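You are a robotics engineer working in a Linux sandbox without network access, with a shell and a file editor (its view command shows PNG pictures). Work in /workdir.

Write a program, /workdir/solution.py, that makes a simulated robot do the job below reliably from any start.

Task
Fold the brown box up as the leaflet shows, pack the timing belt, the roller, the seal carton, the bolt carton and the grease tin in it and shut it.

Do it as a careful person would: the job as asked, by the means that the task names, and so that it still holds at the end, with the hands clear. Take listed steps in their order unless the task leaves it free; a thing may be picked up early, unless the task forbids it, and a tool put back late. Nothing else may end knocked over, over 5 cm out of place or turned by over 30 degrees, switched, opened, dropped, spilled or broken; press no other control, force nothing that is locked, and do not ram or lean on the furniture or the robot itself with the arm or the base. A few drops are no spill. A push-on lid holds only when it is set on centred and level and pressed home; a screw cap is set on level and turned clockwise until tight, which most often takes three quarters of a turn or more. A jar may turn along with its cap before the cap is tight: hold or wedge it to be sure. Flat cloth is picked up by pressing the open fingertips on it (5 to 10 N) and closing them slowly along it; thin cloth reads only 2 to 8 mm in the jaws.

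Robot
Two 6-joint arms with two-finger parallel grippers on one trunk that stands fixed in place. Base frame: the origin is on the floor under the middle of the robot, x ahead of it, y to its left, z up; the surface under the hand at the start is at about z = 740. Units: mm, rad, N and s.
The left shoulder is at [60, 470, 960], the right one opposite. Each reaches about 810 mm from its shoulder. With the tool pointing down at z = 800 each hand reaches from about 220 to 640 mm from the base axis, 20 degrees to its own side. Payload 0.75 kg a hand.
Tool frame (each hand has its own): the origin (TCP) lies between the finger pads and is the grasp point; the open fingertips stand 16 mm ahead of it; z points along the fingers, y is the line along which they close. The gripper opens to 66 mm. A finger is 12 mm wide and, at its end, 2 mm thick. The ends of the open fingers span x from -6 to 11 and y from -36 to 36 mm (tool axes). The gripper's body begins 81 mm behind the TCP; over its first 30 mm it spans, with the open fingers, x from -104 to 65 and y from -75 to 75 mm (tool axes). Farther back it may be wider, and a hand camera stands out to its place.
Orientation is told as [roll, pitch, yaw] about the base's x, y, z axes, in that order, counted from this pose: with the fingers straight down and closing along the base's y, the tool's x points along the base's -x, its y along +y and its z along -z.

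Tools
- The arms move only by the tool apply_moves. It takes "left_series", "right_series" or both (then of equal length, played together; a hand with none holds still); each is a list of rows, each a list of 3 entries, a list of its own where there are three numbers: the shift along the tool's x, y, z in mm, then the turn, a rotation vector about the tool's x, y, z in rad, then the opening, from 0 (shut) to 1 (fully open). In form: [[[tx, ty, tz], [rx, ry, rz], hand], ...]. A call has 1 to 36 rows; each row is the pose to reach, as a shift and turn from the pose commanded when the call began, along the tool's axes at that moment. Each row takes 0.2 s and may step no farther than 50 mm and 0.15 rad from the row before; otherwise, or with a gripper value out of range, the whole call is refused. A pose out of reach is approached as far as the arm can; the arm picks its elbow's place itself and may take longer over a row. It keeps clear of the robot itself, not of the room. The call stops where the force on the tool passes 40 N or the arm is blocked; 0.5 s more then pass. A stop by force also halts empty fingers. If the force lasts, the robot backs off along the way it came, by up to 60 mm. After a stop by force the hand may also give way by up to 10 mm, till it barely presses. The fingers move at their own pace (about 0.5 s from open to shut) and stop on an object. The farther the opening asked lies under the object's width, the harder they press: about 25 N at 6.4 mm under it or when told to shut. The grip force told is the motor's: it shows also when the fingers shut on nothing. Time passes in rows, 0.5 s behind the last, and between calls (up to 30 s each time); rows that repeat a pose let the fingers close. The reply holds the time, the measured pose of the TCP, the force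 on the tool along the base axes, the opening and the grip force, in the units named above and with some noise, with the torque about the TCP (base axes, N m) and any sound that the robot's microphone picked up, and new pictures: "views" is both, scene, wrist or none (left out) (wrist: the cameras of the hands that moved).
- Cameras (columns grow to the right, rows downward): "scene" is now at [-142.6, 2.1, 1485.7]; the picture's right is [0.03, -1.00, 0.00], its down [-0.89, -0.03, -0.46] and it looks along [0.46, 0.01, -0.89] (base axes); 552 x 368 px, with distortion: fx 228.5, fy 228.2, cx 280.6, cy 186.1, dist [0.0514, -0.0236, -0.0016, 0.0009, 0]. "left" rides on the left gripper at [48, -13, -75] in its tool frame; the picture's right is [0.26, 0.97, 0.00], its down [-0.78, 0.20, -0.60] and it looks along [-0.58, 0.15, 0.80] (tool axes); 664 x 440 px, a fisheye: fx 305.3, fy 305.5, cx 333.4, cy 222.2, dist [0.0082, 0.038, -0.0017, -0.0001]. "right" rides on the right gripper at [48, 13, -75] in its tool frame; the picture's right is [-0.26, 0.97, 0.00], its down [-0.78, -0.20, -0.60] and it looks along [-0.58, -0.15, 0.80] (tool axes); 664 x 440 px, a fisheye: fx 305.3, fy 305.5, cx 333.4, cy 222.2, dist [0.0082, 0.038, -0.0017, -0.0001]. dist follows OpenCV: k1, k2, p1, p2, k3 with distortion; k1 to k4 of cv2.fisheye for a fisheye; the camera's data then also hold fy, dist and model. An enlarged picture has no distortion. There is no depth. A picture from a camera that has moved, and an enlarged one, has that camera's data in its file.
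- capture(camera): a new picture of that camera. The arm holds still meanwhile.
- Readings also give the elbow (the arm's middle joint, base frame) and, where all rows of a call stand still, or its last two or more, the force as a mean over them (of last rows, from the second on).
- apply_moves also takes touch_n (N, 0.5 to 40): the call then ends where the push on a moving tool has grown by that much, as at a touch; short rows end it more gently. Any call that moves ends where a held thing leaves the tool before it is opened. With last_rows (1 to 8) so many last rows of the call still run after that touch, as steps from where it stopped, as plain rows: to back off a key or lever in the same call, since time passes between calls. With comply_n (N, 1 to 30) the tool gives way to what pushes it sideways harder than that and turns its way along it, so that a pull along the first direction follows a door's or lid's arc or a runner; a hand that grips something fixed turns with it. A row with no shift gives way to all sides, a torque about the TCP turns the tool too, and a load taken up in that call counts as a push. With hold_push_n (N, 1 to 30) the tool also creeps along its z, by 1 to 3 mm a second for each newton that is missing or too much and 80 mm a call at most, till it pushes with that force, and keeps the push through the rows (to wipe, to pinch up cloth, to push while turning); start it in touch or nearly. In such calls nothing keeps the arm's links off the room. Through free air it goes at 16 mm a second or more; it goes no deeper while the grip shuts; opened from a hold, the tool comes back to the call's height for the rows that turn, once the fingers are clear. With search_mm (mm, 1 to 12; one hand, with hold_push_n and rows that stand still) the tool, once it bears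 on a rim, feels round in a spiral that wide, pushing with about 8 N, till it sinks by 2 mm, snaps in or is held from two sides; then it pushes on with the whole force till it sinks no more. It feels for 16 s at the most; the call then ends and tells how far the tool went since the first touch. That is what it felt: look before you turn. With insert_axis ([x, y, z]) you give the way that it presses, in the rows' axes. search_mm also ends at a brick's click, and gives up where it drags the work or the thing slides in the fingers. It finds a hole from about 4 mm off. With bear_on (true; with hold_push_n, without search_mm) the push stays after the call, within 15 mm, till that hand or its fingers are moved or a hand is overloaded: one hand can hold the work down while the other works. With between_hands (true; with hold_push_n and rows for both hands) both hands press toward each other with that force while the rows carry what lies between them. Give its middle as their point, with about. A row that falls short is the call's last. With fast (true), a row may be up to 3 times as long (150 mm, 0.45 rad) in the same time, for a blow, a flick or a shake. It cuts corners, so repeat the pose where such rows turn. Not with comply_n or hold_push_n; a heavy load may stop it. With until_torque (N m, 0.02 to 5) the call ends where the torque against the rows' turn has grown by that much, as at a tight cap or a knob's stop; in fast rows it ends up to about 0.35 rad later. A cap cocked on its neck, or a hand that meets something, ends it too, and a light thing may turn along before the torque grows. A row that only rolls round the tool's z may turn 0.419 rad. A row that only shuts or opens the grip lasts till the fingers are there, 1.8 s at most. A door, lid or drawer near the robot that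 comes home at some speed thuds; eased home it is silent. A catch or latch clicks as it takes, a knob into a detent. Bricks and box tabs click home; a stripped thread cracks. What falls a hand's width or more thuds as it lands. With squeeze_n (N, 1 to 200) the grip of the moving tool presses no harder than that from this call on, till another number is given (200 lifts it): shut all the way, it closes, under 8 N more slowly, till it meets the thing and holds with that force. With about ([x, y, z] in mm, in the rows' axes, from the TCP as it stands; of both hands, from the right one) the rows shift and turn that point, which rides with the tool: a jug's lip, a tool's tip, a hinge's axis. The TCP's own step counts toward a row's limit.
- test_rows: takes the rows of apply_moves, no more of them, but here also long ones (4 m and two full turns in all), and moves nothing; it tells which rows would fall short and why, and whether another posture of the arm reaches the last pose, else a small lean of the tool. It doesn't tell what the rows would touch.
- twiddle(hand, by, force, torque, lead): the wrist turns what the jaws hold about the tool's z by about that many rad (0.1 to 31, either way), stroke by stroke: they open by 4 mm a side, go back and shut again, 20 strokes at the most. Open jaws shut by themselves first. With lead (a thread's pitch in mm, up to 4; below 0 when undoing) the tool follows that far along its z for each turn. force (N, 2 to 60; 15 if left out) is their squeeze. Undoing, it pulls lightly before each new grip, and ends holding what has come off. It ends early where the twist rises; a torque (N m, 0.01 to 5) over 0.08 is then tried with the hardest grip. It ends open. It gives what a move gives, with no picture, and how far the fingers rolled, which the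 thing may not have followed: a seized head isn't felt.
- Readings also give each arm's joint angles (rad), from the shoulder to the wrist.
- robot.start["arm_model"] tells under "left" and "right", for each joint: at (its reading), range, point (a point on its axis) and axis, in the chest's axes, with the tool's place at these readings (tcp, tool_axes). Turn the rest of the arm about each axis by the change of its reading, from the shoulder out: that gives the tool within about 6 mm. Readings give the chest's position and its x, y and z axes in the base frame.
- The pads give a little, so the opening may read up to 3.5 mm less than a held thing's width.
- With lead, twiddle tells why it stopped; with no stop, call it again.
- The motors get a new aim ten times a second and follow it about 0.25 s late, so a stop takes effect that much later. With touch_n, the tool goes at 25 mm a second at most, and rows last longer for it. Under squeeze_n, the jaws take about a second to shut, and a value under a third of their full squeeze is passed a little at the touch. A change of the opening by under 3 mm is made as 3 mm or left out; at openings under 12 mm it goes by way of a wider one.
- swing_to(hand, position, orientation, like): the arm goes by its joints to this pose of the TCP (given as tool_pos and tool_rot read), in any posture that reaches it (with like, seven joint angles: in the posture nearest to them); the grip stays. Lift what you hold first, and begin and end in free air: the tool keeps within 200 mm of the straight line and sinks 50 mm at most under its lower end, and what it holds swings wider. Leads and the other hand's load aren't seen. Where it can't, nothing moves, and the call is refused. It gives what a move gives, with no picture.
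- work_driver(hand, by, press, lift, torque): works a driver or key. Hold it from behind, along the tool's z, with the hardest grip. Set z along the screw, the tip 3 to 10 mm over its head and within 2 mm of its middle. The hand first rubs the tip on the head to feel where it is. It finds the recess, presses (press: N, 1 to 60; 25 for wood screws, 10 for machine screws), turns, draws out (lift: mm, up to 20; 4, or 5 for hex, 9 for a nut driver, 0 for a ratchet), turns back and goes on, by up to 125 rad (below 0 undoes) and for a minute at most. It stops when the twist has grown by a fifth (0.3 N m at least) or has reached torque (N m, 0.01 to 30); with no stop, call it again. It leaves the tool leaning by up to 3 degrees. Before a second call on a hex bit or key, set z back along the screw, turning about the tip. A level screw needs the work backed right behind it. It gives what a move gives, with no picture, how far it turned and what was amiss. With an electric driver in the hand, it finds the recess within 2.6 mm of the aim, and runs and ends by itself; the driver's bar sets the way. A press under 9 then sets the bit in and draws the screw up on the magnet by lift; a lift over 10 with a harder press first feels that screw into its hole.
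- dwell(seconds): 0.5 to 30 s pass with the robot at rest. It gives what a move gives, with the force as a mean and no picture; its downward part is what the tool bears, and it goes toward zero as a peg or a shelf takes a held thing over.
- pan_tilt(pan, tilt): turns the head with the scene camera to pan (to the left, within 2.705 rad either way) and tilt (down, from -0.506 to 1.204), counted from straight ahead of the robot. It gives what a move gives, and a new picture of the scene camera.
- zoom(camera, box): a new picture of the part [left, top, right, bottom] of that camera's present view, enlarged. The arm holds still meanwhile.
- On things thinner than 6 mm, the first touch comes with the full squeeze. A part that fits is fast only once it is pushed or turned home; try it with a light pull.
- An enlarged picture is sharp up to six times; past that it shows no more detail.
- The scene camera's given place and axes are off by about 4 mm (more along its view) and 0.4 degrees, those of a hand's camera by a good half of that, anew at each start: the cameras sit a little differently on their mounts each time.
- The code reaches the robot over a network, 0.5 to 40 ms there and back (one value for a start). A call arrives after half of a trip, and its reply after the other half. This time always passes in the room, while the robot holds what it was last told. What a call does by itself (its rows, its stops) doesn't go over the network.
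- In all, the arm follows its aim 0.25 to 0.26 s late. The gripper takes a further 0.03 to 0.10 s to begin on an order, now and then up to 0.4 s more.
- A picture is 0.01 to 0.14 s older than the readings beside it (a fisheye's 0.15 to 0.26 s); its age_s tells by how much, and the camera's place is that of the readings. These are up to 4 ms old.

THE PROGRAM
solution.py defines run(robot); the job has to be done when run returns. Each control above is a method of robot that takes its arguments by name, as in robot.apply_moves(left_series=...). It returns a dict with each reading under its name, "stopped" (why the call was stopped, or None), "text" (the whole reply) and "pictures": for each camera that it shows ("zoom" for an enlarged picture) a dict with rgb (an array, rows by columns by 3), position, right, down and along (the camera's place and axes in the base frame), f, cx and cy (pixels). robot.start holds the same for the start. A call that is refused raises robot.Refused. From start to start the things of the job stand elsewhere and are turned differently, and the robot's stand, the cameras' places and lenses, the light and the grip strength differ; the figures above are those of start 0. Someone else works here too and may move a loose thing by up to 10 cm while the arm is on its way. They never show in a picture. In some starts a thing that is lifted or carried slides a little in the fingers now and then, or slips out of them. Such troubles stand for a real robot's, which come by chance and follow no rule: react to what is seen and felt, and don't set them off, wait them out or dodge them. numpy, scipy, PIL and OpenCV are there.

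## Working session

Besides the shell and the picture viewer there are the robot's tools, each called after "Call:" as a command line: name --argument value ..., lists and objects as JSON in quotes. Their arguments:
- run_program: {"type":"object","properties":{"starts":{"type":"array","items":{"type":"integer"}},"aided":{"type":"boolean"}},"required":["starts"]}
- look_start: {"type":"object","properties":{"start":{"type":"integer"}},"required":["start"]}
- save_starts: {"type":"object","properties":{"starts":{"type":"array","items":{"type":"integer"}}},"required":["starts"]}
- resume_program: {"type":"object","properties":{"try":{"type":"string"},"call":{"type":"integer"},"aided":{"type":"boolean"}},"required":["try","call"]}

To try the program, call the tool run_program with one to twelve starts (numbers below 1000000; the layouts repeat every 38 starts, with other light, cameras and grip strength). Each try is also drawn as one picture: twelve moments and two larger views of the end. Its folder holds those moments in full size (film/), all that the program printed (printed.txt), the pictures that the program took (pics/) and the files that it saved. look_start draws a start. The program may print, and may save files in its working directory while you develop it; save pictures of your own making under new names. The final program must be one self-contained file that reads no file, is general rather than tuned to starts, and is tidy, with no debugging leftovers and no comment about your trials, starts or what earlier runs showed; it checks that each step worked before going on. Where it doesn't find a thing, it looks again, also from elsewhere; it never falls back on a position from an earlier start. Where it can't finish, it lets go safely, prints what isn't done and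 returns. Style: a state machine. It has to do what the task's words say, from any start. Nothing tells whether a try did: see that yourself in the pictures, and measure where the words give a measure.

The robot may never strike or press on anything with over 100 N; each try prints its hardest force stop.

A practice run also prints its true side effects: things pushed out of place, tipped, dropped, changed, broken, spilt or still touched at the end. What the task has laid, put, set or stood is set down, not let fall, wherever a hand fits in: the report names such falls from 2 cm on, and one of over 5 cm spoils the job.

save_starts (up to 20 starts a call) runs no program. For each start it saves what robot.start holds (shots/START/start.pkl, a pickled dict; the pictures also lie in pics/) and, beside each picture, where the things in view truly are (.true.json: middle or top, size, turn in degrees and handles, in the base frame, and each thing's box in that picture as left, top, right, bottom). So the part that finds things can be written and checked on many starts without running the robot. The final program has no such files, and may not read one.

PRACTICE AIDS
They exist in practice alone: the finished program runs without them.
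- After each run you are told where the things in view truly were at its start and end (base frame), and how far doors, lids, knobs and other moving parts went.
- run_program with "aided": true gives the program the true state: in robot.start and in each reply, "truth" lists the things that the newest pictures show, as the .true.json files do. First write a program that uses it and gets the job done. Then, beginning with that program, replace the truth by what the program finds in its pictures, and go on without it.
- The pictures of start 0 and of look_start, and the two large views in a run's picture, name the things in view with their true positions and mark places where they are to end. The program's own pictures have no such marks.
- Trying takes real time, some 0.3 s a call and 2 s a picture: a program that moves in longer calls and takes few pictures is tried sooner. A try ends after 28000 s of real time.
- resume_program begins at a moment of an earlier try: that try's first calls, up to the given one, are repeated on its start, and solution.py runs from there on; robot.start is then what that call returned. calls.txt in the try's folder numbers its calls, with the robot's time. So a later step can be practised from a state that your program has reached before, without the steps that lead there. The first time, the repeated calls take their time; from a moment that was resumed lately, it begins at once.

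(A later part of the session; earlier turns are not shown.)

```bash
cd /workdir && cat src/p5_skills.py | sed -n 1,400p
```

```text
# ------------------------------------------------------------------------------------------- using the hands

class Hands:
    """Moves that every step needs."""

    def __init__(self, body, bench):
        self.body, self.bench = body, bench
        self.left, self.right = body.arms

    def easiest(self, arm, options, ways, liking=lambda option: 0):
        """The option whose ways the arm takes with the most room to spare."""
        solids = self.bench.solids()
        ease, option = max(((arm.ease(ways(option), solids) + liking(option), option) for option in options),
                           key=lambda entry: entry[0])
        if ease < -0.5:
            raise Trouble(f'the {arm.name} hand cannot get to its work')
        return option

    def approach(self, arm, way, finger=0, height=70):
        """Go to a pose from straight above."""
        above = Way(np.r_[way.tip[:2], max(way.tip[2], TABLE + height)], way.axes, way.opening)
        arm.travel(above, self.bench.solids(box=True), finger)
        if way.tip[2] < above.tip[2]:
            arm.move(way, finger=finger)

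    def lift_off(self, arm, height=80, opening=None):
        """Stop pushing, then rise."""
        tip, opening = arm.tip(), arm.row.opening if opening is None else opening
        arm.move(Way(tip, arm.axes, opening), Way(np.r_[tip[:2], max(tip[2], TABLE + height)], arm.axes, opening),
                 squeeze_n=200)

    def park(self, *arms):
        for arm in arms or self.body.arms:
            rest = Way(np.array([280, -arm.sign * 500, 1020]), FINGERS_DOWN, OPEN)
            if np.linalg.norm(arm.tip() - rest.tip) > 30:
                arm.travel(rest, self.bench.solids(box=self.bench.box is not None))

    def withdraw(self, arm):
        """Let go of whatever the hand touches and back it out of the work."""
        opening = min(OPEN, arm.width + 12) if arm.width > 1.5 else 0
        arm.load = arm.load[:0]
        tip, back = arm.tip(), -arm.axes[:, 2]
        arm.row = arm.row._replace(opening=opening)
        for way_out in back / max(back[2], 0.5), UP:
            ways = [Way(tip, arm.axes, opening, rows=3), Way(tip + way_out * max(20, TABLE + 90 - tip[2]), arm.axes, opening)]
            if all(arm.solve(way) is not None for way in ways):
                return arm.move(*ways, squeeze_n=200)
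        arm.wait(0.6, squeeze_n=200)

    def hold(self, arm, spot, closing, lean, opening, force):
        """Pin the blank to the table with both fingertips at this spot, the wrist leaning along Y."""
        box = self.bench.box
        way = Way(box.at(*spot, 4 + 5 * abs(np.sin(np.radians(lean)))), box.tool(closing, lean * EY), opening)
        self.approach(arm, way._replace(tip=way.tip + 10 * UP))
        arm.bear(way, force)
        if arm.tip()[2] > way.tip[2] + 8:
            raise Trouble(f'the {arm.name} hand came down on something')

    def peer(self, arm, y, *loose, height=90):
        """Measure the box with this hand's camera above its middle line. Notices if the box has moved away."""
        box = self.bench.box

        def ways(option):
            side, lean = option
            return [Way(box.at(0, y, height), box.tool(side * EX, -side * lean * EY), OPEN)]

        def near(option):
            q = arm.solve(ways(option)[0])
            return 0 if q is None else -0.1 * np.abs(q - arm.row.joints).max() + 0.002 * option[1]

        arm.travel(ways(self.easiest(arm, product((1, -1), (15, 0, -15)), ways, liking=near))[0],
                   self.bench.solids(box=True))
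        self.bench.look(*loose, arm=arm)
        if np.linalg.norm(self.bench.box.origin - box.origin) > 20:
            raise Trouble('the box has been moved')
        return self.bench.box.angles

    def drag(self, goal):
        """Slide the blank over the table with the fingertips of both hands, pulling harder until they are there."""
        box, holds = self.bench.box, {}
        poses = [box.changed(share * (goal.place - box.place)) for share in np.linspace(0, 1, 5)]
        for arm, y in (self.right, -25), (self.left, 235):
            def way(pose, option):
                x, closing, lean = option
                return Way(pose.at(x, y, 4), pose.tool(closing * EY, -lean * EX), OPEN)

            option = self.easiest(arm, product((-40, 0, 40), (1, -1), (0, 15)), lambda o: [way(box, o), way(goal, o)],
                                  liking=lambda o: -0.002 * (abs(o[0]) + o[2]))
            holds[arm] = [way(pose, option) for pose in poses]
            self.approach(arm, holds[arm][0]._replace(tip=holds[arm][0].tip + 10 * UP))
        self.body.play({arm: arm.line([ways[0]._replace(push=-12 * UP)], step=5) for arm, ways in holds.items()})
        if any(arm.tip()[2] > TABLE + 14 for arm in holds):
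            raise Trouble('a hand came down on something')
        tips = np.array([[way.tip for way in ways] for ways in holds.values()])
        tips[:, :, 2] = [[arm.tip()[2]] for arm in holds]
        shifts = tips[:, -1] - tips[:, 0]
        targets = shifts + [arm.tip() for arm in holds]

        def pulls(presses):
            return np.stack([sliding_pulls(pose, goal.place - box.place, hands, presses)
                             for pose, hands in zip(poses, tips.swapaxes(0, 1))], 1)

        def slip(presses):
            return (np.linalg.norm(pulls(presses), axis=2).mean(1) / presses).max() + 0.01 * presses.max()

        presses = min((np.array([press, 27 - press]) for press in range(7, 21)), key=slip)
        rows, first = 2 + int(np.linalg.norm(shifts, axis=1).max() / 40), 0
        for friction in np.arange(0.45, 1.05, 0.08):
            pushes = friction * pulls(presses) - presses[:, None, None] * UP
            self.body.play({arm: arm.line([Way(tip, way.axes, OPEN, push, rows)
                                           for tip, way, push in zip(tips[n], ways, pushes[n])][first:])
                            for n, (arm, ways) in enumerate(holds.items())})
            rows, first = 2, -1
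            if ((targets - [arm.tip() for arm in holds]) * shifts).sum() < 1.5 * np.linalg.norm(shifts, axis=1).sum():
                break
        self.body.play({arm: arm.line([Way(arm.tip(), arm.axes, OPEN, -12 * UP, 2), Way(arm.tip(), arm.axes, OPEN, rows=3),
                                       Way(arm.tip() + 70 * UP, arm.axes, OPEN)]) for arm in holds})
        self.bench.move_box(goal.changed(angles=box.angles))


def sliding_pulls(box, motion, hands, presses):
    """The pulls at two hands that keep the blank sliding this way, for a coefficient of friction of 1."""
    feet = np.array([box.at(x, y, 0) for y in (-HALF_Y, HALF_Y, 140, 310) for x in (-HALF_X, HALF_X)])
    forces = np.array([unit(np.r_[motion[:2], 0] + np.cross(motion[2] * UP, foot - box.origin)) * load
                       for foot, load in zip(feet, np.repeat(presses / 4, 4))])
    span = hands[1] - hands[0]
    couple = np.cross(np.cross(feet - hands.mean(0), forces).sum(0) * UP, span) / (span @ span)
    along = span * (forces.sum(0) @ span) / (span @ span)
    return (forces.sum(0) - along) / 2 + np.array([-couple, couple]) + np.outer(presses / presses.sum(), along)


# A flap that lies flat at first: a point on its crease, the way in from there, its length, the wrist's lean,
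# the crease's stiffness in N m per rad, how far below the flap's edge the finger pushes, how far it is overfolded.
Flap = namedtuple('Flap', 'name hinge inward length lean stiffness depth overfold')


class Folding(Hands):
    """Ways of bending the card."""

    def finger_for(self, arm, ways):
        """Which finger (1 or -1) goes on the inner side; the camera is best on the hand's low side."""
        return self.easiest(arm, (1, -1), ways, liking=lambda inner: -0.01 * np.sign(ways(inner)[0].axes[2, 0]))

    def pinch(self, arm, flap, angle, vigour, inset=10, farthest=45):
        """Press one finger down inside the crease, push the other against the flap's edge and roll the edge up."""
        box = self.bench.box
        anchor, press = box.at(*(flap.hinge + inset * flap.inward)) + 4 * UP, -10 * UP

        def edge(bend):
            c, s = heading(bend)
            return np.array([inset + flap.length * c + 1.5 * s, flap.length * s - 1.5 * c - 1.5])

        def way(inner, tilt, width, under=0):
            axes = rotation(np.cross(UP, box.axes @ flap.inward) * np.radians(tilt)) @ box.tool(inner * flap.inward, flap.lean)
            return Way(anchor - inner * axes[:, 1] * under / 2, axes, width - under, press)

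        def middle(way, inner):
            return way._replace(tip=way.tip - inner * way.axes[:, 1] * way.opening / 2)

        inner = self.finger_for(arm, lambda side: [middle(way(side, tilt, 55), side) for tilt in (-2, 20, 45)])
        wide, heights = min(OPEN, inset + flap.length + 8), []
        self.approach(arm, Way(anchor + 12 * UP, way(inner, -6, wide).axes, wide), inner, height=60)
        for finger, probe in (-inner, way(inner, -6, wide)._replace(tip=anchor + 3.5 * UP)), (inner, way(inner, 1, wide)):
            arm.move(probe, probe._replace(rows=2), finger=inner, step=5)
            heights.append(arm.tip(finger)[2])
        level = np.degrees((heights[0] - heights[1]) / wide) - 1
        up_finger = edge(angle) @ heading(90 + level)
        width = edge(angle) @ heading(level) - 0.087 * up_finger
        arm.move(way(inner, level, wide), way(inner, level, width + 1), finger=inner)
        press = (-13 if angle > 5 else -20) * UP + vigour * box.axes @ flap.inward
        arm.move(way(inner, level, width), way(inner, level, width - 3, 6), finger=inner, squeeze_n=vigour + 4)
        up_finger, stroke = up_finger if angle > 5 else -1, []
        for bend in np.arange(angle + 5, 150, 5):
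            out, up = edge(bend)
            lifted = np.degrees(np.arctan2(up, out) - np.arcsin(up_finger / np.hypot(out, up)))
            if lifted <= farthest:
                tilt, reached = lifted, bend
                stroke.append(way(inner, tilt, edge(bend) @ heading(tilt) - 0.087 * up_finger - 3, 6))
        arm.move(*stroke, finger=inner)
        press = -12 * UP
        arm.move(way(inner, tilt, OPEN), finger=inner, squeeze_n=200)
        back = way(inner, tilt / 2, OPEN)
        arm.move(back, back._replace(push=ZERO), Way(anchor + 50 * UP, back.axes, OPEN), finger=inner)
        return max(angle, spring_back(reached))

    def sweep(self, arm, flap, start, top):
        """Push a flap that already stands up a little round its crease with one finger, as far as `top`."""
        box = self.bench.box
        hinge, inward = box.at(*flap.hinge[:2], CARD / 2), box.axes @ flap.inward
        bent, bias = start / 0.68 + 15, np.zeros(3)

        def directions(angle):
            c, s = heading(angle)
            return UP * s - inward * c, UP * c + inward * s

        def way(inner, angle):
            along, normal = directions(angle)
            depth = max(np.interp(angle, (25, 70), (0, flap.depth)), min(start / 3, 6))
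            tip = hinge + flap.length * along - 1.5 * normal - depth * directions(max(angle, 85))[0]
            force = 1000 * flap.stiffness * spring(angle, bent) / (flap.length - depth * (angle > 85))
            force += np.interp(angle, (133, 145, 160), (0, 5, 8)) * ('side' in flap.name)
            return Way(tip + bias, box.tool(inner * flap.inward, flap.lean), OPEN,
                       force * normal - along * np.interp(angle, (30, 65), (8, 0)))

        inner = self.finger_for(arm, lambda side: [
            way(side, angle)._replace(tip=way(side, angle).tip + 33 * inward) for angle in (start, 90, top)])
        first = way(inner, start)
        outside_flap = Way(first.tip - 9 * inward, first.axes, OPEN, rows=2)
        self.approach(arm, Way(outside_flap.tip + 8 * UP, first.axes, OPEN), -inner)
        arm.move(outside_flap, first._replace(push=first.push / 2, rows=3), first._replace(rows=2), finger=-inner)
        angle = start
        for goal in (30, 60, 90, top - 30, top - 12, top - 4, top, top, top):
            if angle <= goal <= top:
                arm.move(*(way(inner, a) for a in np.linspace(angle, goal, int((goal - angle) / 6) + 2)[1:]), finger=-inner)
                angle = goal
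                if angle >= 60 and np.linalg.norm(arm.force) < 18:
                    error, (along, normal) = way(inner, angle).tip - bias - arm.tip(-inner), directions(angle)
                    bias += 0.9 * normal * (error @ normal) + 0.3 * along * (error @ along) * (angle >= 90)
        arm.wait(2)
        rest, bent = max(start, spring_back(top)), max(bent, top)
        for goal in np.linspace(top, rest, 3)[1:]:
            bias *= 0.3
            arm.move(*(way(inner, a) for a in np.linspace(angle, goal, 6)[1:]), finger=-inner)
            angle = goal
        clear = way(inner, rest).tip - 12 * inward
        arm.move(Way(clear, first.axes, OPEN), Way(clear + 50 * UP, first.axes, OPEN), finger=-inner)
        return rest

    def raise_flap(self, arm, flap, least, viewpoint, carried=()):
        """Bend a flap until it rests at `least` or more. `carried` are creases that may bend along with it."""
        top, slips = flap.overfold, 0
        for rounds_left in reversed(range(8)):
            angle = self.peer(arm, viewpoint, flap.name, *carried)[flap.name]
            if angle >= least:
                return
            if not rounds_left:
                break
            if angle < 4:
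                lean, vigour = ((1, 10), (1.5, 13), (0, 13))[slips % 3]
                angle, slips = self.pinch(arm, flap._replace(lean=lean * flap.lean), 0, vigour), slips + 1
            elif angle < 24:
                angle = self.pinch(arm, flap, angle, 10)
            else:
                angle, top = self.sweep(arm, flap, angle, top), min(top + 3, flap.overfold + 8)
            self.bench.expect(**{flap.name: angle}, **dict.fromkeys(carried, -36 * (angle > 80)))
        raise Trouble(f'the {flap.name} does not stay up')

    def turn_ear(self, arm, side, row, start, top):
        """Push an ear (at X = side, Y = row, each 1 or -1) in round its upright crease with one finger."""
        box, finger, bias, bent = self.bench.box, -side * row, np.zeros(3), start / 0.68 + 15
        root = box.at(side * 103, row * EAR_Y, 17)

        def directions(angle):
            c, s = heading(angle)
            return box.axes @ (-side * s, row * c, 0), box.axes @ (-side * c, -row * s, 0)

        def way(angle, lean):
            (along, normal), (c, s) = directions(angle), heading(angle)
            tip = root + 45 * along - (1.5 + 4.2 * abs(s) + 2 * max(0, -c)) * normal - np.interp(angle, (40, 140), (0, 4)) * UP
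            return Way(tip + bias, box.tool(-row * EX, row * lean * EY), OPEN, normal * 130 * spring(angle, bent) / 45)

        def between_fingers(lean):
            return [way(a, lean)._replace(tip=way(a, lean).tip - side * 33 * box.axes[:, 0]) for a in (start, 60, top)]

        lean = self.easiest(arm, (27, 35, 42, 48), between_fingers, liking=lambda lean: -0.015 * lean)
        beside = Way(way(start, lean).tip - 20 * directions(start)[1], way(start, lean).axes, OPEN)
        self.approach(arm, beside, finger)
        bias += beside.tip - arm.tip(finger)
        angle = start - 4
        arm.move(way(angle, lean), finger=finger)
        for goal in (0, 30, 70, 90, top - 38, top - 18, top - 6, top):
            if goal > angle:
                arm.move(*(way(a, lean) for a in np.linspace(angle, goal, int((goal - angle) / 9) + 2)[1:]), finger=finger)
                angle, (along, normal), error = goal, directions(goal), way(goal, lean).tip - bias - arm.tip(finger)
                if error @ normal > 24:
                    raise Trouble('an ear is stuck')
                # An ear that stays far behind has caught on the floor with its foot; rising, the finger frees it.
                bias += 6 * UP if error @ normal > 10 else 0.8 * error - 0.5 * along * (error @ along)
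        arm.wait(2)
        rest, bent = spring_back(top), top
        for goal in (top - 25, rest - 13):
            bias *= 0.3
            arm.move(*(way(a, lean) for a in np.linspace(angle, goal, 5)[1:]), finger=finger)
            angle = goal
        arm.move(Way(way(angle, lean).tip - 65 * beside.axes[:, 2], beside.axes, OPEN), finger=finger)
        return rest

    def roll_front(self, arm, x):
        """Lift the inner wall's edge and roll the front wall up and over the ears."""
        box, bias = self.bench.box, np.zeros(3)
        start = np.array([box.angles[name] for name in FRONT])

        def way(angles, lean, opening, depth, force, forward):
            turns = np.cumsum(np.maximum(angles, start))
            end = (-HALF_Y, 1.5) + (heading(turns).T * (-1, 1)).T @ (WALL, WALL_TOP, INNER_WALL)
            normal = heading(turns[2])[::-1]
            back = heading(max(turns[2], 113 - lean) if turns[2] < 100 else turns[2]) * (-1, 1)
            y, z = end - 1.5 * normal - depth * back - (np.interp(turns[2], (150, 200), (2, 0)), 0)
            return Way(box.at(x, y, max(z, 3)) + bias, box.tool(EY, -lean * EY), opening,
                       box.axes @ np.r_[0, force * normal + (forward, 0)])

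        stages = [stage for stage in FRONT_ROLL if sum(stage[0]) > start.sum() - 15]
        first = way(start, *stages[0][1:3], 9, 0, 0)
        behind = np.r_[0, -heading(start.sum())[::-1]] if start.sum() > 60 else -EY
        self.approach(arm, Way(first.tip + 12 * box.axes @ behind, first.axes, first.opening), 1, height=60)
        arm.move(first, finger=1, step=8)
        for *stage, trim in stages:
            arm.move(way(*stage), finger=1, step=8, turn=0.06)
            error = way(*stage).tip - arm.tip(1)
            bias += trim * (error - bias) if trim >= 0 else (2 - error[2]) * UP

    def shove_front(self, arm, x):
        """Stand a front wall that has sprung back upright again: one finger pushes it, the other bears on the inner wall."""
        box = self.bench.box
        behind = Way(box.at(x, -140, 26), box.tool(EY, -30 * EY), OPEN)
        self.approach(arm, behind, -1)
        upright = behind._replace(tip=box.at(x, -96, 38), push=4 * box.axes[:, 1])
        arm.move(upright, upright._replace(axes=box.tool(EY), opening=42), finger=-1, step=6, turn=0.06)

    def lock_front(self, arm, x, thumb):
        """Squeeze both walls together and stroke them down, while the other hand presses on their top."""
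        box = self.bench.box

        def way(y, z, opening, pull=0, press=0, rows=None):
            return Way(box.at(x, y, z), box.tool(EY), opening, -box.axes @ (0, pull, press), rows)

        arm.move(way(-85, 20, 28), way(-85, 8, 28))
        for pull in (0, 8, 16, 24):
            if arm.width > 11:
                arm.move(way(-84.5, 13 if pull else 8, 0, pull, rows=4))
                arm.wait(1)
        if not 7 < arm.width < 12:
            raise Trouble('the inner wall did not come down')
        arm.move(way(-88, 12, 0, rows=2), way(-88, 12, 16, rows=4), way(-88, 22, 16, rows=4))
        arm.move(way(-88, 22, 0, rows=1), way(-88, 22, 0, rows=5), squeeze_n=15)
        self.lift_off(thumb)
        top = thumb.descend(Way(box.at(-65, -87, 50), box.tool(EX, 43 * EY - 8 * EX), 0), (27, 17, 10))
        thumb.move(top._replace(push=-4 * UP, rows=3))
        for force, z in (16, 17), (23, 12), (29, 7):
            self.body.play({thumb: thumb.line([top._replace(push=-force * box.axes @ (0, 0.25, 1), rows=5)]),
                            arm: arm.line([way(-88, z, 0, press=12, rows=5)])})
        thumb.move(top._replace(rows=3), top._replace(tip=top.tip + box.axes @ (0, 30, 30)))
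        arm.move(way(-88, 7, 0, press=5), way(-88, 7, 16, rows=4))
        self.lift_off(arm, opening=30)

    def steady(self, arm, side):
        """Take hold of a side wall, press the box down on the table and draw the wall out to make room for its wing."""
        box = self.bench.box

        def ways(closing):
            return [Way(box.at(side * HALF_X, -35, 32), box.tool(closing * EX, -35 * EY), 22)]

        way = ways(self.easiest(arm, (1, -1), ways))[0]
        self.approach(arm, way._replace(tip=way.tip + 40 * UP))
        way = arm.descend(way, (30, 20, 8))
        arm.move(way, way._replace(opening=0, rows=7), way._replace(opening=0, push=-10 * UP),
                 way._replace(opening=0, push=box.axes @ (5 * side, 0, -10), rows=3), squeeze_n=15)
        if not 1 < arm.width < 5:
            raise Trouble('the side wall is not in the fingers')

    def lift_lid(self, arm):
        """Take the lid by its near wing and bend it up, so that a finger fits under it."""
        box = self.bench.box
        start = box.angles['back wall'] + box.angles['lid']

        def way(bend, opening=0):
            return Way(box.at(-WING_X, *lid_point(0.56 * bend, 0.44 * bend, 125, 20.5)), box.tool(-EX, -0.25 * bend * EY),
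                       opening, UP * (bend > start))

        self.approach(arm, way(start, 26))
        arm.move(way(start)._replace(rows=7), squeeze_n=12)
        arm.move(*map(way, np.linspace(start, 82, 12)[1:]))
        arm.wait(1)
        arm.move(*(way(bend)._replace(push=ZERO) for bend in (70, 58, 47, 37)))
        self.lift_off(arm, 200, 26)

    def peg(self, back, lid, along, lean, force=0):
        """The shut fingertips behind the lid, this far along it; their flank bears on its edge while it is low."""
        box, flank = self.bench.box, 102 - lean
        point = lid_point(back, lid, along, -6)
        if flank > back + lid:
            point = lid_point(back, lid, LID, -6) - (LID - along) * heading(flank)
        return Way(box.at(0, *point), box.tool(-EX, lean * EY), 0, box.axes @ np.r_[0, force * heading(back + lid + 90)])

    def swing_lid(self, arm, stages):
        """Push the lid up and over from behind, through those of these stages that lie ahead of it."""
        box = self.bench.box
        back, lid = box.angles['back wall'], box.angles['lid']
        ahead = [stage for stage in stages if sum(stage[:2]) > back + lid + 5] or stages[-1:]
        first = self.peg(back, lid, *ahead[0][2:4])
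        behind = box.axes @ np.r_[0, heading(max(0, back + lid - 90))]
        arm.travel(Way(first.tip + 50 * behind, first.axes, 0), self.bench.solids(box=True))
        arm.move(first, step=15)
        for way in (self.peg(*stage) for stage in ahead):
            arm.move(way, step=15)
            if np.linalg.norm(arm.tip() - way.tip) > 14:
                raise Trouble('the lid is stuck')
        arm.wait(4)
        self.bench.expect(back_wall=90, lid=stages[-1][1])
```

```bash
cd /workdir && cat src/p5_skills.py | sed -n 400,662p
```

```text
    def tuck_flap(self, arm, backstop):
        """With one finger on the lid and one on the flap, bend the flap in and steer it down behind the front wall."""
        box, opening, bias = self.bench.box, 48, np.zeros(3)

        def on_flap(lid, flap, radius=28):
            return lid_point(90, lid, LID, 0) + radius * heading(90 + lid + flap) + 2 * heading(lid + flap)

        def way(lid, front, forward=0, down=1):
            along = [lid_point(90, lid, s, -2.5) for s in np.arange(100, LID, 0.25)]
            rear = min(along, key=lambda p: abs(np.linalg.norm(p - front) - opening) + 1000 * (p[0] < front[0]))
            lean = np.degrees(np.arctan2(*(rear - front)[::-1]))
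            return Way(box.at(0, *rear) + bias, box.tool(EY, -lean * EY), opening, box.axes @ (0, forward, -down))

        first = way(72, on_flap(72, min(48, box.angles['flap'] - 6)))
        arm.travel(Way(first.tip + 60 * UP, first.axes, opening), self.bench.solids(box=True), 1)
        bias += arm.descend(first._replace(push=ZERO), (45, 30, 15), 1).tip - first.tip
        arm.move(first._replace(tip=first.tip + bias), finger=1, step=5)

        stop = Way(box.at(0, 106, 38), box.tool(-EX, 45 * EY), 0)
        backstop.move(Way(backstop.tip() + 10 * UP, stop.axes, 0), stop._replace(tip=stop.tip + 45 * UP))
        stop = backstop.descend(stop, (30, 15))
        backstop.move(stop, Way(stop.tip - 8.5 * box.axes[:, 1], stop.axes, 0, -2 * box.axes[:, 1], 4))

        def gets_to(lid, front, forward=0, down=1):
            rows = arm.line([way(lid, front, forward, down)], 1, step=5, turn=0.04)
            counter = Way(stop.tip - 8.5 * box.axes[:, 1], stop.axes, 0, -(2 + forward) * box.axes[:, 1], len(rows))
            self.body.play({arm: rows, backstop: backstop.line([counter])})
            error = way(lid, front).tip - bias - arm.tip(1)
            if error[2] > -5:
                bias[:] += 0.4 * error
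            return error[2] > -5

        for flap, forward in (60, 1), (80, 3), (104, 4.5):
            gets_to(72, on_flap(72, flap), forward)
        for farther in (0, 3, 6, 9):
            gets_to(76, on_flap(76, 104, 27) + (farther, 0), 5 + farther / 3)
            if gets_to(80, (farther - 78, 58), 5.5 + farther / 3) and gets_to(83, (-84, 58), 1):
                break
        else:
            raise Trouble('the flap does not go in behind the front wall')
        for stage in (87, (-89, 56), 0, 2), (90, (-89, 52), 0, 4), (90, (-89, 52), 0, 6):
            gets_to(*stage)
        arm.shift(80 * UP)
        backstop.move(Way(backstop.tip() + box.axes @ (0, 30, 10), stop.axes, 0), step=5)
        self.bench.expect(back_wall=90, lid=90, flap=90)


# The front wall's, its top's and the inner wall's angles; the wrist's lean; the opening; how far behind the edge
# the finger pushes; the push on the card and the push toward the box; the share of the error that is taken up.
FRONT_ROLL = (
    ((10, 12, 10), 46, 0, 8, 1, 2, 0),
    ((24, 15, 22), 46, 0, 8, 2, 2, 0.7),
    ((45, 17, 24), 44, 20, 12, 3, 0, 0),
    ((60, 20, 25), 42, 50, 14, 3, 0, 0.7),
    ((70, 26, 27), 40, 66, 14, 3, 0, 0.7),
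    ((75, 36, 33), 35, 66, 14, 3, 0, 0.7),
    ((78, 50, 44), 28, 66, 13, 4, 0, 0),
    ((80, 64, 54), 17, 58, 11, 5, 0, 0),
    ((83, 75, 63), 10, 44, 10, 5, 0, -1),
    ((86, 84, 73), 5, 27, 10, 4, 2, -1),
    ((90, 90, 90), 0, 5, 12, 0, 3, 0),
)
# The back wall's and the lid's angles, how far along the lid the fingertips are, the wrist's lean, the push.
LID_UP = ((28, 10, 150, 48, 1), (47, 13, 150, 48, 1), (62, 14, 150, 48, 1), (76, 14, 140, 48, 1), (90, 12, 130, 45, 1))
LID_OVER = (*LID_UP, (90, 35, 120, 42, 1), (90, 48, 115, 42, 1), (90, 58, 100, 44, 1), (90, 70, 70, 48, 2))


def lid_point(back, lid, along, inside):
    """Y and height of a point `along` the lid from its crease and `inside` it."""
    return (HALF_Y, 1.5) + WALL * heading(back) + along * heading(back + lid) + inside * heading(back + lid + 90)


# How an item is held: the angle between the closing line and the item's length, and the lean about that line.
Grip = namedtuple('Grip', 'across lean')
# What folding needs free, as corners in the box frame: the blank with room for fingers, and for the front roll.
ELBOW_ROOM = (((-178, -215), (178, 330)), ((-110, 0), (110, 385)), ((0, -350), (90, 0)))
BLANK = (((-155, -150), (155, 310)), ((-105, -200), (105, 358)))


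def intrudes(item, box, areas, margin=0):
    flat = np.array([box.local(np.r_[point, TABLE])[:2] for point in (*item.outline(), item.foot[:2])])
    return any(np.all((flat > np.subtract(low, margin)) & (flat < np.add(high, margin)), axis=1).any() for low, high in areas)


class Carrying(Hands):
    """Picking the items up and setting them down."""

    @staticmethod
    def grasp(item, grip, opening=OPEN):
        closing = np.r_[heading(np.degrees(item.turn) + grip.across), 0]
        axes = rotation(closing * np.radians(grip.lean)) @ tool_axes(closing)
        return Way(item.foot + 14 * UP - 4 * axes[:, 2] / axes[2, 2], axes, opening)

    def rate(self, arm, item, grip, spare, things, margin):
        """How well the arm gets at an item with this grip, opened this much wider: 1 is with ease, 0 only just."""
        way = self.grasp(item, grip, item.kind.size[1] + spare)
        ease = arm.ease([way._replace(tip=way.tip + 80 * UP), way], Solids(self.bench.furniture))
        if ease > 0:
            ease += min(0, things.distance(arm.spheres(arm.solve(way), way.opening)) - margin) / 6
        return ease

    def plan(self, item, goals):
        """The best arm, grip and goal for taking an item to one of these goals, and their rating."""
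        bench, best = self.bench, (0, None, None, None)
        walls = Solids(bench.box.solids()[1:])
        things = Solids([*bench.box.solids()[1:], *(other.solid() for other in bench.items.values() if other is not item)])
        step = {'round': 30, 'square': 90}.get(item.kind.shape, 180)
        for arm, across, lean in product(self.body.arms, range(90, 450, step), (0, 10, -10, 20, -20, 30, -30, 40, -40)):
            grip, cost = Grip(across, lean), 0.005 * abs(lean)
            rating = self.rate(arm, item, grip, 14, things, 2 - 5 * bench.in_box(item)) if 1 - cost > best[0] else 0
            for rank, goal in goals(grip) if rating - cost > best[0] else ():
                both = min(rating, self.rate(arm, goal, grip, 8, walls, -2)) - cost - rank
                if both > best[0]:
                    best = both, arm, grip, goal
        return best

    def slot(self, item):
        """The item at its place in the box, or a little off it where other items crowd it."""
        box, kind = self.bench.box, item.kind
        turn = box.place[2] + np.pi / 2 * kind.closing[0]
        others = [other.outline() for other in self.bench.contents() if other is not item]
        fingers = np.array([(1, 1), (-1, 1), (-1, -1), (1, -1)]) * (8, kind.size[1] / 2 + 14) @ yaw(turn)[:2, :2].T

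        def placed(shift):
            return Item(item.name, box.at(*np.add(kind.slot, shift), CARD), turn)

        def room(shift):
            there = placed(shift)
            return (min([7, self.bench.wall_gap(there) - 5] + [gap(there.outline(), other) for other in others])
                    + min([0] + [gap(fingers + there.foot[:2], other) for other in others]) - 0.3 * np.hypot(*shift))

        return placed(max(product(range(-10, 11, 2), repeat=2), key=room))

    @staticmethod
    def either_way(goal):
        """A goal turned so that the fingers close across it, whichever way the item is held."""
        return lambda grip: [(0, Item(goal.name, goal.foot, goal.turn + np.radians(way - grip.across))) for way in (90, 270)]

    def free_spot(self, item, boxes):
        """Whether an item would stand on bare table there, clear of other items and of the box at all these places."""
        plan = self.bench.floor_plan
        cells = np.int32((item.outline(-18) - plan.ground[0, 0, :2]) / plan.step)
        if not np.all((cells >= 0) & (cells < plan.marked.shape)) or not plan.marked[tuple(cells.T)].all():
            return False
        return (all(Solids([other.solid()]).distance(item.spheres()) > 35
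                    for other in self.bench.items.values() if other.name != item.name)
                and not any(intrudes(item, box, BLANK, 12) for box in boxes)
                and not intrudes(item, boxes[-1], ELBOW_ROOM, 25))

    def parking(self, item, boxes):
        """The item at a few free places on its own side of the table, the handy ones first."""
        side = np.sign(item.foot[1] - boxes[-1].place[1])
        handy = (item.foot + 2 * np.array([400, side * 430, TABLE])) / 3
        feet = grid((260, 150 if side > 0 else -620), (700, 620 if side > 0 else -150), 20).reshape(-1, 3)
        spots = []
        for foot in sorted(feet, key=lambda foot: np.linalg.norm(foot - handy)):
            if len(spots) < 12 and all(np.linalg.norm(foot - spot.foot) > 50 for spot in spots):
                turned = (Item(item.name, foot, turn) for turn in np.radians((0, 90, 180, 270)))
                spots += [spot for spot in turned if self.free_spot(spot, boxes)]
        return lambda grip: [(np.linalg.norm(spot.foot - handy) / 1000, spot) for spot in spots]

    def pick(self, arm, item, grip):
        """Look at the item once more from close by, take it and lift it. Returns where it was."""
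        bench, way = self.bench, self.grasp(item, grip)
        arm.travel(way._replace(tip=way.tip + 75 * unit(UP - way.axes[:, 2])), bench.solids(box=True))
        found = bench.spot(bench.wrist(arm), [item.name], item.foot[:2] - 110, item.foot[:2] + 110)
        seen, period = bench.items[item.name], {'round': 1e-3, 'square': np.pi / 2}.get(item.kind.shape, np.pi)
        seen.turn += period * round((item.turn - seen.turn) / period)
        if not found or np.linalg.norm(seen.foot - item.foot) > 15 or abs(seen.turn - item.turn) > 0.2:
            doubted, bench.doubted = bench.doubted, item.foot
            if np.linalg.norm(doubted - item.foot) > 6:
                raise Trouble(f'the {item.name} is not where it was')
            seen = item     # the head has seen it at this place twice
        way = arm.descend(self.grasp(seen, grip, item.kind.size[1] + 14), (45, 30, 18, 6))
        arm.move(way, way._replace(opening=0, rows=4), squeeze_n=200)
        if not -7 < arm.width - item.kind.size[1] < 4:
            raise Trouble(f'the {item.name} is not in the fingers')
        place, axes = arm.forward(arm.row.joints)[:2]
        arm.load = np.c_[(seen.spheres()[:, :3] - place) @ axes, seen.spheres()[:, 3]]
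        del bench.items[item.name]
        return seen

    def set_down(self, arm, goal, grip, height):
        """Carry the held item to its goal, lower it till it bears and let go."""
        way = self.grasp(goal, grip, 0)
        arm.travel(way._replace(tip=way.tip + height * UP), self.bench.solids(box=True), margin=min(15, height / 2))
        if not -7 < arm.width - goal.kind.size[1] < 6:
            arm.load = arm.load[:0]
            raise Trouble(f'the {goal.name} slipped out of the fingers')
        way = arm.descend(way, np.arange(height - 10, 3, -14))
        arm.move(way._replace(push=-3 * UP, rows=4))
        self.bench.items[goal.name], arm.load = goal, arm.load[:0]
        way = way._replace(opening=min(OPEN, arm.width + 9))
        arm.move(way._replace(rows=4), way._replace(tip=way.tip + 75 * UP))

    def carry(self, item, arm, grip, goal):
        """Take an item to its goal; if that fails with the item still held, put it back."""
        source = self.pick(arm, item, grip)
        height = 72 if self.bench.in_box(source) or self.bench.in_box(goal) else 44
        try:
            arm.shift(height * UP)
            self.set_down(arm, goal, grip, height)
        except Trouble:
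            if len(arm.load) and arm.width > item.kind.size[1] - 7:
                arm.shift(max(0, TABLE + 90 - arm.tip()[2]) * UP)
                self.set_down(arm, source, grip, height)
            raise

    def tug(self, item, boxes):
        """Draw an item that can't be gripped where it is to a better place: hooked from behind, or else by its top."""
        bench, arm = self.bench, self.left if item.foot[1] > boxes[-1].place[1] else self.right
        inward, size = unit((arm.shoulder - item.foot) * (1, 1, 0)), np.array(item.kind.size)
        things = Solids([*bench.furniture, *bench.box.solids()])
        steps = [length * yaw(turn) @ inward for turn in np.radians(range(0, 360, 30)) for length in (50, 90)]
        steps = [step for step in steps if all(
            things.distance(Item(item.name, item.foot + share * step + 5 * UP, item.turn).spheres()) > -2 for share in (0.5, 1))]
        if not steps:
            raise Trouble(f'the {item.name} cannot be reached')
        step = max(steps, key=lambda step: step @ inward
                   + 60 * self.free_spot(Item(item.name, item.foot + step, item.turn), boxes))
        edge = 1 / np.abs(2 * unit(step) @ yaw(item.turn) / size).max()

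        def ways(option):
            closing, lean, hooked = option
            axes = tool_axes(closing * np.cross(UP, inward), lean * inward)
            tip = item.foot + (size[2] + 5 * np.sin(np.radians(lean)) - 13 * hooked) * UP - hooked * (edge + 22) * unit(step)
            return [Way(tip, axes, 20), Way(tip + step + 10 * hooked * unit(step), axes, 20)]

        del bench.items[item.name]
        option = self.easiest(arm, product((1, -1), (0, 20, 35, 43, 50), (1, 0)), ways, lambda o: o[2] - 0.005 * o[1])
        (start, end), press = ways(option), 6 * (1 - option[2]) * UP
        self.approach(arm, start._replace(tip=start.tip + 40 * UP))
        bias = arm.descend(start, (30, 22 if option[2] else 10)).tip - start.tip
        arm.move(Way(start.tip + bias, start.axes, 20, -press), Way(end.tip + bias, end.axes, 20, 2 * unit(step) - press), step=6)
        self.lift_off(arm)
        bench.items[item.name] = Item(item.name, item.foot + step, item.turn)

    def locate(self, name):
        """Find an item afresh: from the head, else with the hands' cameras from several places."""
        if not self.bench.find_items([name]):
            return self.bench.items[name]
        for arm, (x, y) in product(self.body.arms, ((330, 400), (520, 400), (330, 200), (500, 200), (380, 60))):
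            way = Way(np.array([x, -arm.sign * y, TABLE + 170]), tool_axes(EY, -20 * EX), OPEN)
            way = way._replace(axes=tool_axes(-EY, 5 * EX)) if x < 400 else way
            if arm.ease([way], self.bench.solids(box=True)) > 0.3:
                arm.travel(way, self.bench.solids(box=True))
                found = self.bench.spot(self.bench.wrist(arm), [name])
                self.park(arm)
                if found:
                    return self.bench.items[name]
        self.bench.items.pop(name, None)
        raise Trouble(f'the {name} cannot be found')

    def put_aside(self, item, boxes):
        rating, *how = self.plan(item, self.parking(item, boxes))
        if rating > 0.1:
            self.carry(item, *how)
        else:
            self.tug(item, boxes)
        self.park()
```

```bash
cd /workdir && cat src/p3_vision.py
```

```text
# ------------------------------------------------------------------------------------------- pictures

# Where the open fingers stand in the right hand's picture, in rad from its middle; the left one is mirrored.
OWN_FINGERS = ([(-0.35, -0.22), (-0.25, -0.11), (-0.36, 0.8), (-1.2, 0.8), (-1.2, 0.09), (-0.79, 0.08)],
               [(0.26, -0.38), (1.2, -0.35), (1.2, 0.8), (0.73, 0.8), (0.26, -0.22)])

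Edges = namedtuple('Edges', 'panels flat normals pixels')


def tints(colours):
    """Lightness, and red over blue and red over green as shares of it. The table reads 1, 0, 0."""
    red, green, blue = np.moveaxis(colours, -1, 0)
    light = (red + green + blue) / 3 + 0.01
    return light, (red - blue) / light, (red - green) / light


def is_card(light, warm, red):
    return (light > 0.4) & (warm > 0.22) & (warm < 0.95) & (red > 0.15 * warm) & (red < 0.7 * warm)


def is_table(light, warm, red):
    return (light > 0.55) & (light < 1.5) & (abs(warm) < 0.13) & (abs(red) < 0.1)


def is_paper(light, warm, red):
    return (light > 1.35) & (abs(warm) < 0.25) & (abs(red) < 0.12)


def is_black(light, warm, red):
    return (light < 0.5) & (abs(warm) * light < 0.08)


def is_green(light, warm, red):
    return (light > 0.3) & (red < -0.10) & (red < warm - 0.02)


def is_red(light, warm, red):
    return (light > 0.3) & (red > 0.5) & (red > 0.75 * warm)


def is_yellow(light, warm, red):
    return (light > 0.5) & (warm - 2 * red > 0.27) & (warm > 0.33) & (red > -0.15)


# The part of an item that is told by its colour: how far inside its outline, from which height up, the band round it.
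Mark = namedtuple('Mark', 'test inset bottom label', defaults=(None,))
MARKS = {
    'timing belt': Mark(is_black, 0, 0, is_paper),
    'roller': Mark(is_green, 7.5, 26),
    'seal carton': Mark(is_red, 0, 0),
    'bolt carton': Mark(is_yellow, 0, 0),
    'grease tin': Mark(is_green, 0, 16),
}


class View:
    """A picture with its camera, in colours relative to the table's. `arm` is the one that carries the camera."""

    def __init__(self, picture, errors, arms, arm=None):
        self.arm, self.name = arm, arm.name if arm else 'scene'
        self.focal = np.array([picture['f'], picture.get('fy', picture['f'])])
        self.centre, self.lens = np.array([picture['cx'], picture['cy']]), picture.get('dist', np.zeros(5))
        u, _, v = np.linalg.svd(np.column_stack([picture['right'], picture['down'], picture['along']]))
        self.given = np.array(picture['position'], float), u @ v
        if arm:
            self.joints = arm.joints() - arm.offsets
            place, axes = arm.forward(self.joints)[:2]
            self.given = (self.given[0] - place) @ axes, axes.T @ self.given[1]
        self.correct(errors)
        self.free = self.unhidden(picture['rgb'].shape[:2], [other for other in arms if other is not arm])
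        self.colours = cv2.GaussianBlur(picture['rgb'].astype(np.float32), (0, 0), 0.6)
        self.colours /= self.table_colour()

    def correct(self, errors):
        """Place the camera. The errors are its shift and turn, and for a hand's camera the joints' zero errors."""
        self.place, self.axes = self.given[0] + errors[:3], rotation(errors[3:6]) @ self.given[1]
        if self.arm:
            place, axes = self.arm.forward(self.joints + errors[6:])[:2]
            self.place, self.axes = place + axes @ self.place, axes @ self.axes

    def pixels(self, points):
        seen, k = (points - self.place) @ self.axes, self.lens
        if self.arm:
            radius = np.hypot(seen[..., :1], seen[..., 1:2]) + 1e-9
            angle = np.arctan2(radius, seen[..., 2:])
            flat = seen[..., :2] / radius * angle * np.polyval([*k[::-1], 1], angle ** 2)
        else:
            flat = seen[..., :2] / np.maximum(seen[..., 2:], 1)
            flat = flat * np.polyval([k[4], k[1], k[0], 1], np.minimum((flat ** 2).sum(-1, keepdims=True), 3))
        return flat * self.focal + self.centre

    def flatten(self, points):
        """Where the rays through these points meet the table."""
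        rays = points - self.place
        return self.place[:2] + rays[..., :2] * (TABLE - self.place[2]) / np.minimum(rays[..., 2:], -10)

    def unhidden(self, shape, arms):
        free = np.ones(shape, np.float32)
        if self.arm:
            free[:] = 0
            cv2.circle(free, tuple(self.centre.astype(int).tolist()), int(1.05 * self.focal[0]), 1, -1)
            for finger in OWN_FINGERS:
                cv2.fillPoly(free, [np.int32(finger * self.focal * (self.arm.sign, 1) + self.centre)], 0)
        ring = heading(np.arange(0, 360, 36)).T
        for *centre, radius in np.vstack([arm.spheres() for arm in arms]):
            ray = unit(centre - self.place)
            if ray @ self.axes[:, 2] > 0.3:
                across = unit(np.cross(ray, self.axes[:, 0]))
                limb = centre + (radius + 5) * ring @ [across, np.cross(ray, across)]
                cv2.fillConvexPoly(free, np.int32(self.pixels(limb)), 0)
        return free

    def hide(self, corners):
        pixels = self.pixels(corners)
        if np.abs(pixels).max() < 2000:
            cv2.fillConvexPoly(self.free, cv2.convexHull(np.int32(pixels)), 0)

    def sample(self, pixels):
        """The colours at these pixels, and whether nothing of the robot covers them."""
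        colours, free = (cv2.remap(layer, pixels.astype(np.float32), None, cv2.INTER_LINEAR)
                         for layer in (self.colours, self.free))
        return colours, free > 0.99

    def shows(self, ground):
        """Whether points on the table are in front of the robot's platform and not seen too flatly."""
        edge = self.flatten(np.array([PLATFORM_EDGE + 8, 0, PLATFORM_TOP]))[0]
        reach = np.linalg.norm(ground[..., :2] - self.place[:2], axis=-1)
        return (ground[..., 0] > edge) & (reach < 2.2 * (self.place[2] - TABLE))

    def table_colour(self):
        ground = grid((230, -480), (800, 560), 6)
        colours, free = self.sample(self.pixels(ground))
        colours = colours[free & self.shows(ground) & (colours.sum(-1) > 150)]
        if len(colours) < 50:
            raise Trouble(f'the {self.name} camera sees too little of the table')
        warm = tints(colours)[1]
        return np.percentile(colours[warm < np.percentile(warm, 10) + 0.07], 45, axis=0)

    # ---- the box's outline

    def rim(self, box):
        """Points on the box's silhouette: their panels, their flat coordinates, their shadows, the way out."""
        rows, polygons = [], []
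        for index, (panel, corners) in enumerate(zip(PANELS.values(), box.corners())):
            ring = hull(self.flatten(corners))
            polygons.append(self.flatten(corners[ring]))
            for a, b, out in zip(ring, np.roll(ring, -1), outward(polygons[-1])):
                length = np.linalg.norm(corners[b] - corners[a])
                share = np.arange(3, length - 2.5, 4)[:, None] / length
                rows.append(np.hstack([share * 0 + index, panel.corners[a] + share * (panel.corners[b] - panel.corners[a]),
                                       self.flatten(corners[a] + share * (corners[b] - corners[a])), share * 0 + out]))
        rows = np.vstack(rows)
        for polygon, step in product(polygons, (1, 5)):
            rows = rows[outside(polygon, rows[:, 4:6] + step * rows[:, 6:]) > 0]
        rows = rows[self.shows(rows[:, 4:6])]
        return rows[:, 0].astype(int), rows[:, 1:4], rows[:, 4:6], rows[:, 6:]

    def edges(self, box, reach):
        """Where the card ends in the picture, within `reach` pixels of where it is expected to."""
        panels, flat, shadows, out = self.rim(box)
        if not len(panels):
            return Edges(panels, flat, shadows, shadows)
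        here, along, beyond = (self.pixels(np.c_[shadows + step, np.full(len(out), TABLE)])
                               for step in (0, out[:, ::-1] * (1, -1), out))
        normals = (along - here)[:, ::-1] * (1, -1) / np.linalg.norm(along - here, axis=1)[:, None]
        normals *= np.sign((normals * (beyond - here)).sum(1))[:, None]
        steps, each = np.arange(-reach - 3, reach + 3.1, 0.5), np.arange(len(here))
        colours, free = self.sample(here[:, None] + normals[:, None] * steps[:, None])
        fall = -gaussian_filter1d(colours[..., 0] - colours[..., 2], 1.5, axis=1, order=1)
        peak = 6 + np.argmax((fall * np.roll(free, 6, 1) * np.roll(free, -6, 1))[:, 6:-6], axis=1)
        before, top, after = (fall[each, peak + k] for k in (-1, 0, 1))
        shift = (before - after) / (2 * (before - 2 * top + after) - 1e-9)
        light, warm, _ = tints(colours[each, peak + 6])
        good = (free[each, peak - 6] & free[each, peak + 6] & is_card(*tints(colours[each, peak - 6]))
                & (warm < 0.2) & (light > 0.45) & (abs(shift) < 1))
        found = here + normals * (steps[peak] + shift / 2)[:, None]
        return Edges(panels[good], flat[good], normals[good], found[good])


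def misfit(box, views, edges):
    """How many pixels the model's edges lie from the ones that were found."""
    axes, shifts = (np.array(part) for part in zip(*box.frames().values()))
    return np.concatenate([
        ((view.pixels(np.einsum('nij,nj->ni', axes[e.panels], e.flat) + shifts[e.panels]) - e.pixels) * e.normals).sum(1)
        for view, e in zip(views, edges)])


class Patch:
    """A piece of the table as one view shows it: +1 where a colour is, -1 where it is not, 0 where hidden."""

    def __init__(self, view, low, high, step, test):
        self.view, self.step, self.ground = view, step, grid(low, high, step)
        colours, free = view.sample(view.pixels(self.ground))
        tint = tints(colours)
        self.marked = test(*tint)
        self.known = free & view.shows(self.ground) & (self.marked | (tint[0] > 0.4))
        self.marked &= self.known
        self.votes = self.vote()

    def vote(self):
        return cv2.GaussianBlur(np.float32(2 * self.marked - 1) * self.known, (0, 0), 1.2) * self.step ** 2

    def cover(self, bodies):
        cover = np.zeros(self.known.shape, np.uint8)
        for corners in bodies:
            cells = (self.view.flatten(corners) - self.ground[0, 0, :2])[:, ::-1] / self.step
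            cv2.fillConvexPoly(cover, cv2.convexHull(np.int32(cells * 16)), 1, shift=4)
        return cover

    def score(self, bodies):
        return self.votes[self.cover(bodies) > 0].sum()

    def agreement(self, bodies):
        """The share of the bodies' outline and of the colour near it that is common to both, and the share in view."""
        cover = self.cover(bodies)
        near = cv2.dilate(cover, np.ones((1 + 2 * round(12 / self.step),) * 2, np.uint8)) > 0
        seen = (cover > 0) & self.known
        return (seen & self.marked).sum() / max(1, (seen | near & self.marked).sum()), seen.sum() / max(1, cover.sum())

    def blobs(self, smallest):
        """Masks of the coloured regions of at least this area, with their print and holes filled."""
        closed = cv2.morphologyEx(np.uint8(self.marked), cv2.MORPH_CLOSE, np.ones((1 + 2 * round(3 / self.step),) * 2))
        for contour in cv2.findContours(closed, cv2.RETR_EXTERNAL, cv2.CHAIN_APPROX_SIMPLE)[0]:
            if cv2.contourArea(cv2.convexHull(contour)) * self.step ** 2 > smallest:
                yield cv2.fillConvexPoly(np.zeros_like(closed), cv2.convexHull(contour), 1) > 0


def box_patch(view, box, margin, step):
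    shadows = view.flatten(np.vstack(box.corners()))
    return Patch(view, np.maximum(shadows.min(0) - margin, (150, -700)), np.minimum(shadows.max(0) + margin, 900),
                 step, is_card)


def search_box(view, box):
    """The place where the box, bent as it is, best fits the card in a wide view."""
    patch, best = box_patch(view, box, 320, 4), []
    for turn in np.radians(np.arange(-48, 49, 4)):
        turned = box.changed((0, 0, turn - box.place[2]))
        cover = patch.cover(turned.corners())
        shape = 1.5 * np.float32(cover) - 0.5 * cv2.dilate(cover, np.ones((9, 9)))
        anchor = np.int32((box.place[:2] - patch.ground[0, 0, :2]) / 4)
        scores = cv2.filter2D(patch.votes, -1, shape, anchor=tuple(anchor[::-1].tolist()), borderType=cv2.BORDER_CONSTANT)
        cell = np.unravel_index(scores.argmax(), scores.shape)
        best.append((scores.max(), turned.changed(np.r_[(cell - anchor) * 4, 0])))
    return max(best, key=lambda entry: entry[0])[1]


def fit_box(views, box, loose=(), bent=()):
    """The box as the views show it, and how well. The `bent` creases may be a little off, the `loose` ones far."""
    patches, expected = [box_patch(view, box, 70, 2) for view in views], box.angles

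    def score(trial):
        corners = trial.corners()
        return (sum(patch.score(corners) for patch in patches)
                - 0.05 * sum((trial.angles[name] - expected[name]) ** 2 for name in loose))

    for chain, steps in (FRONT, (10, 18, 15)), (BACK, (10, 10)):
        if set(chain) <= set(loose):
            shapes = product(*(range(0, 91, step) for step in steps))
            box = max((box.changed(angles=zip(chain, shape)) for shape in shapes), key=score)
    for _ in range(2):
        for name in loose:
            angles = np.arange(-48 if 'ear' in name else 0, 113, 4)
            box = max((box.changed(angles={name: angle}) for angle in angles), key=score)
        box = box.changed(climb(lambda by: score(box.changed(by)), ZERO, (4, 4, 0.02)))
    names = [name for name in PANELS if name in loose or name in bent]
    spread = np.r_[5, 5, 0.02, [8 if name in loose else 1.5 for name in names]]

    def varied(x):
        return box.changed(x[:3], {name: box.angles[name] + by for name, by in zip(names, x[3:])})

    change = np.zeros(len(spread))
    for reach in (8, 5, 3):
        edges = [view.edges(varied(change), reach) for view in views]
        change = estimate(lambda x: misfit(varied(x), views, edges), spread, reach / 4, change)
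    box = varied(change)
    return box, patches[0].agreement(box.corners())[0]


def fit_cameras(views, box):
    """The errors of all cameras and joints that make these views of the flat blank agree, and the blank's place."""
    hand = [3] * 3 + [0.004] * 3 + [0.01, 0.01, 0.01, 0.03, 0.03, 0.1]
    spread = np.r_[15, 15, 0.02, [4] * 3, [0.007] * 3, hand, hand]

    def apply(x):
        errors = {'scene': x[3:9], 'left': x[9:21], 'right': x[21:]}
        for view in views:
            view.correct(errors[view.name])
        return box.changed(x[:3]), errors

    change = np.zeros(len(spread))
    for reach in (40, 28, 18, 11, 7, 4, 3):
        edges = [view.edges(apply(change)[0], reach if view.arm else min(reach, 8)) for view in views]
        change = estimate(lambda x: misfit(apply(x)[0], views, edges), spread, reach / 3, change)
    box, errors = apply(change)
    for name in errors:
        good = sum((abs(misfit(box, [view], [e])) < 1.5).sum() for view, e in zip(views, edges) if view.name == name)
        if good < (100 if name == 'scene' else 400):
            raise Trouble(f'the {name} camera\'s pictures of the blank do not fit together')
    return box, errors


def item_patch(view, low, high, step, mark):
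    """Where an item's colour is; a band's colour counts only between two parts of that."""
    patch = Patch(view, low, high, step, mark.test)

    def bridged(reach):
        far_off = cv2.distanceTransform(np.uint8(~patch.marked), cv2.DIST_L2, 5) > reach / step
        return cv2.distanceTransform(np.uint8(~far_off), cv2.DIST_L2, 5) > reach / step

    if mark.label:
        patch.marked |= bridged(3) | bridged(55) & Patch(view, low, high, step, mark.label).marked
    return patch


def find_item(view, name, low, high, screen):
    """The item of this name within a part of the table, or None. Pictures on the `screen` don't count."""
    kind, mark, shadow, found = KINDS[name], MARKS[name], view.flatten(screen), []
    wide = item_patch(view, np.subtract(low, 60), np.add(high, 60), 2, mark)
    area = (kind.size[0] - 2 * mark.inset) * (kind.size[1] - 2 * mark.inset)
    for blob in wide.blobs(0.4 * area):
        middle = wide.ground[blob].mean(0)
        if blob.sum() * 4 > 4 * area or outside(shadow[hull(shadow)], middle[:2]) < 0:
            continue
        foot = middle + (view.place - middle) * (mark.bottom + kind.size[2]) / 2 / (view.place[2] - TABLE)
        patch = item_patch(view, middle[:2] - 0.9 * kind.size[0] - 10, middle[:2] + 0.9 * kind.size[0] + 10, 1, mark)
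        shape = max(patch.blobs(0), key=np.sum, default=None)
        if shape is None or (shape & patch.marked).sum() < 0.55 * (shape & patch.known).sum():
            continue
        patch.marked, patch.known = shape, patch.known | shape
        patch.votes = patch.vote()

        def placed(x):
            return Item(name, (x[0], x[1], TABLE), x[2])

        def score(x):
            return patch.score([placed(x).corners(mark.inset, mark.bottom)])

        turning = kind.shape != 'round'
        start = max((np.r_[foot[:2], turn] for turn in np.radians(np.arange(0, 180 if turning else 1, 6))), key=score)
        item = placed(climb(score, start, (2, 2, 0.04 * turning)))
        common, in_view = patch.agreement([item.corners(mark.inset, mark.bottom)])
        top = grid(item.foot - 15, item.foot + 15, 2) + kind.size[2] * UP
        labelled = not mark.label or mark.label(*tints(view.sample(view.pixels(top))[0])).mean() > 0.3
        if common > 0.72 and in_view > 0.6 and labelled and np.all((item.foot[:2] > low) & (item.foot[:2] < high)):
            found.append((common, item))
    return max(found, key=lambda entry: entry[0])[1] if found else None


def find_leaflet(view):
    """The leaflet's foot line: its x and the y of its middle."""
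    patch = Patch(view, (400, -450), (800, 450), 2, is_paper)
    patch.marked = cv2.morphologyEx(np.uint8(patch.marked), cv2.MORPH_OPEN, np.ones((3, 3))) > 0
    blob = max(patch.blobs(20000), key=np.sum, default=None)
    if blob is None:
        raise Trouble('the leaflet is not in view')
    points = patch.ground[blob]
    foot = np.percentile(points[:, 0], 1) - 2
    ends = points[abs(points[:, 0] - foot - 20) < 4, 1]
    return np.array([foot, (ends.min() + ends.max()) / 2])
```

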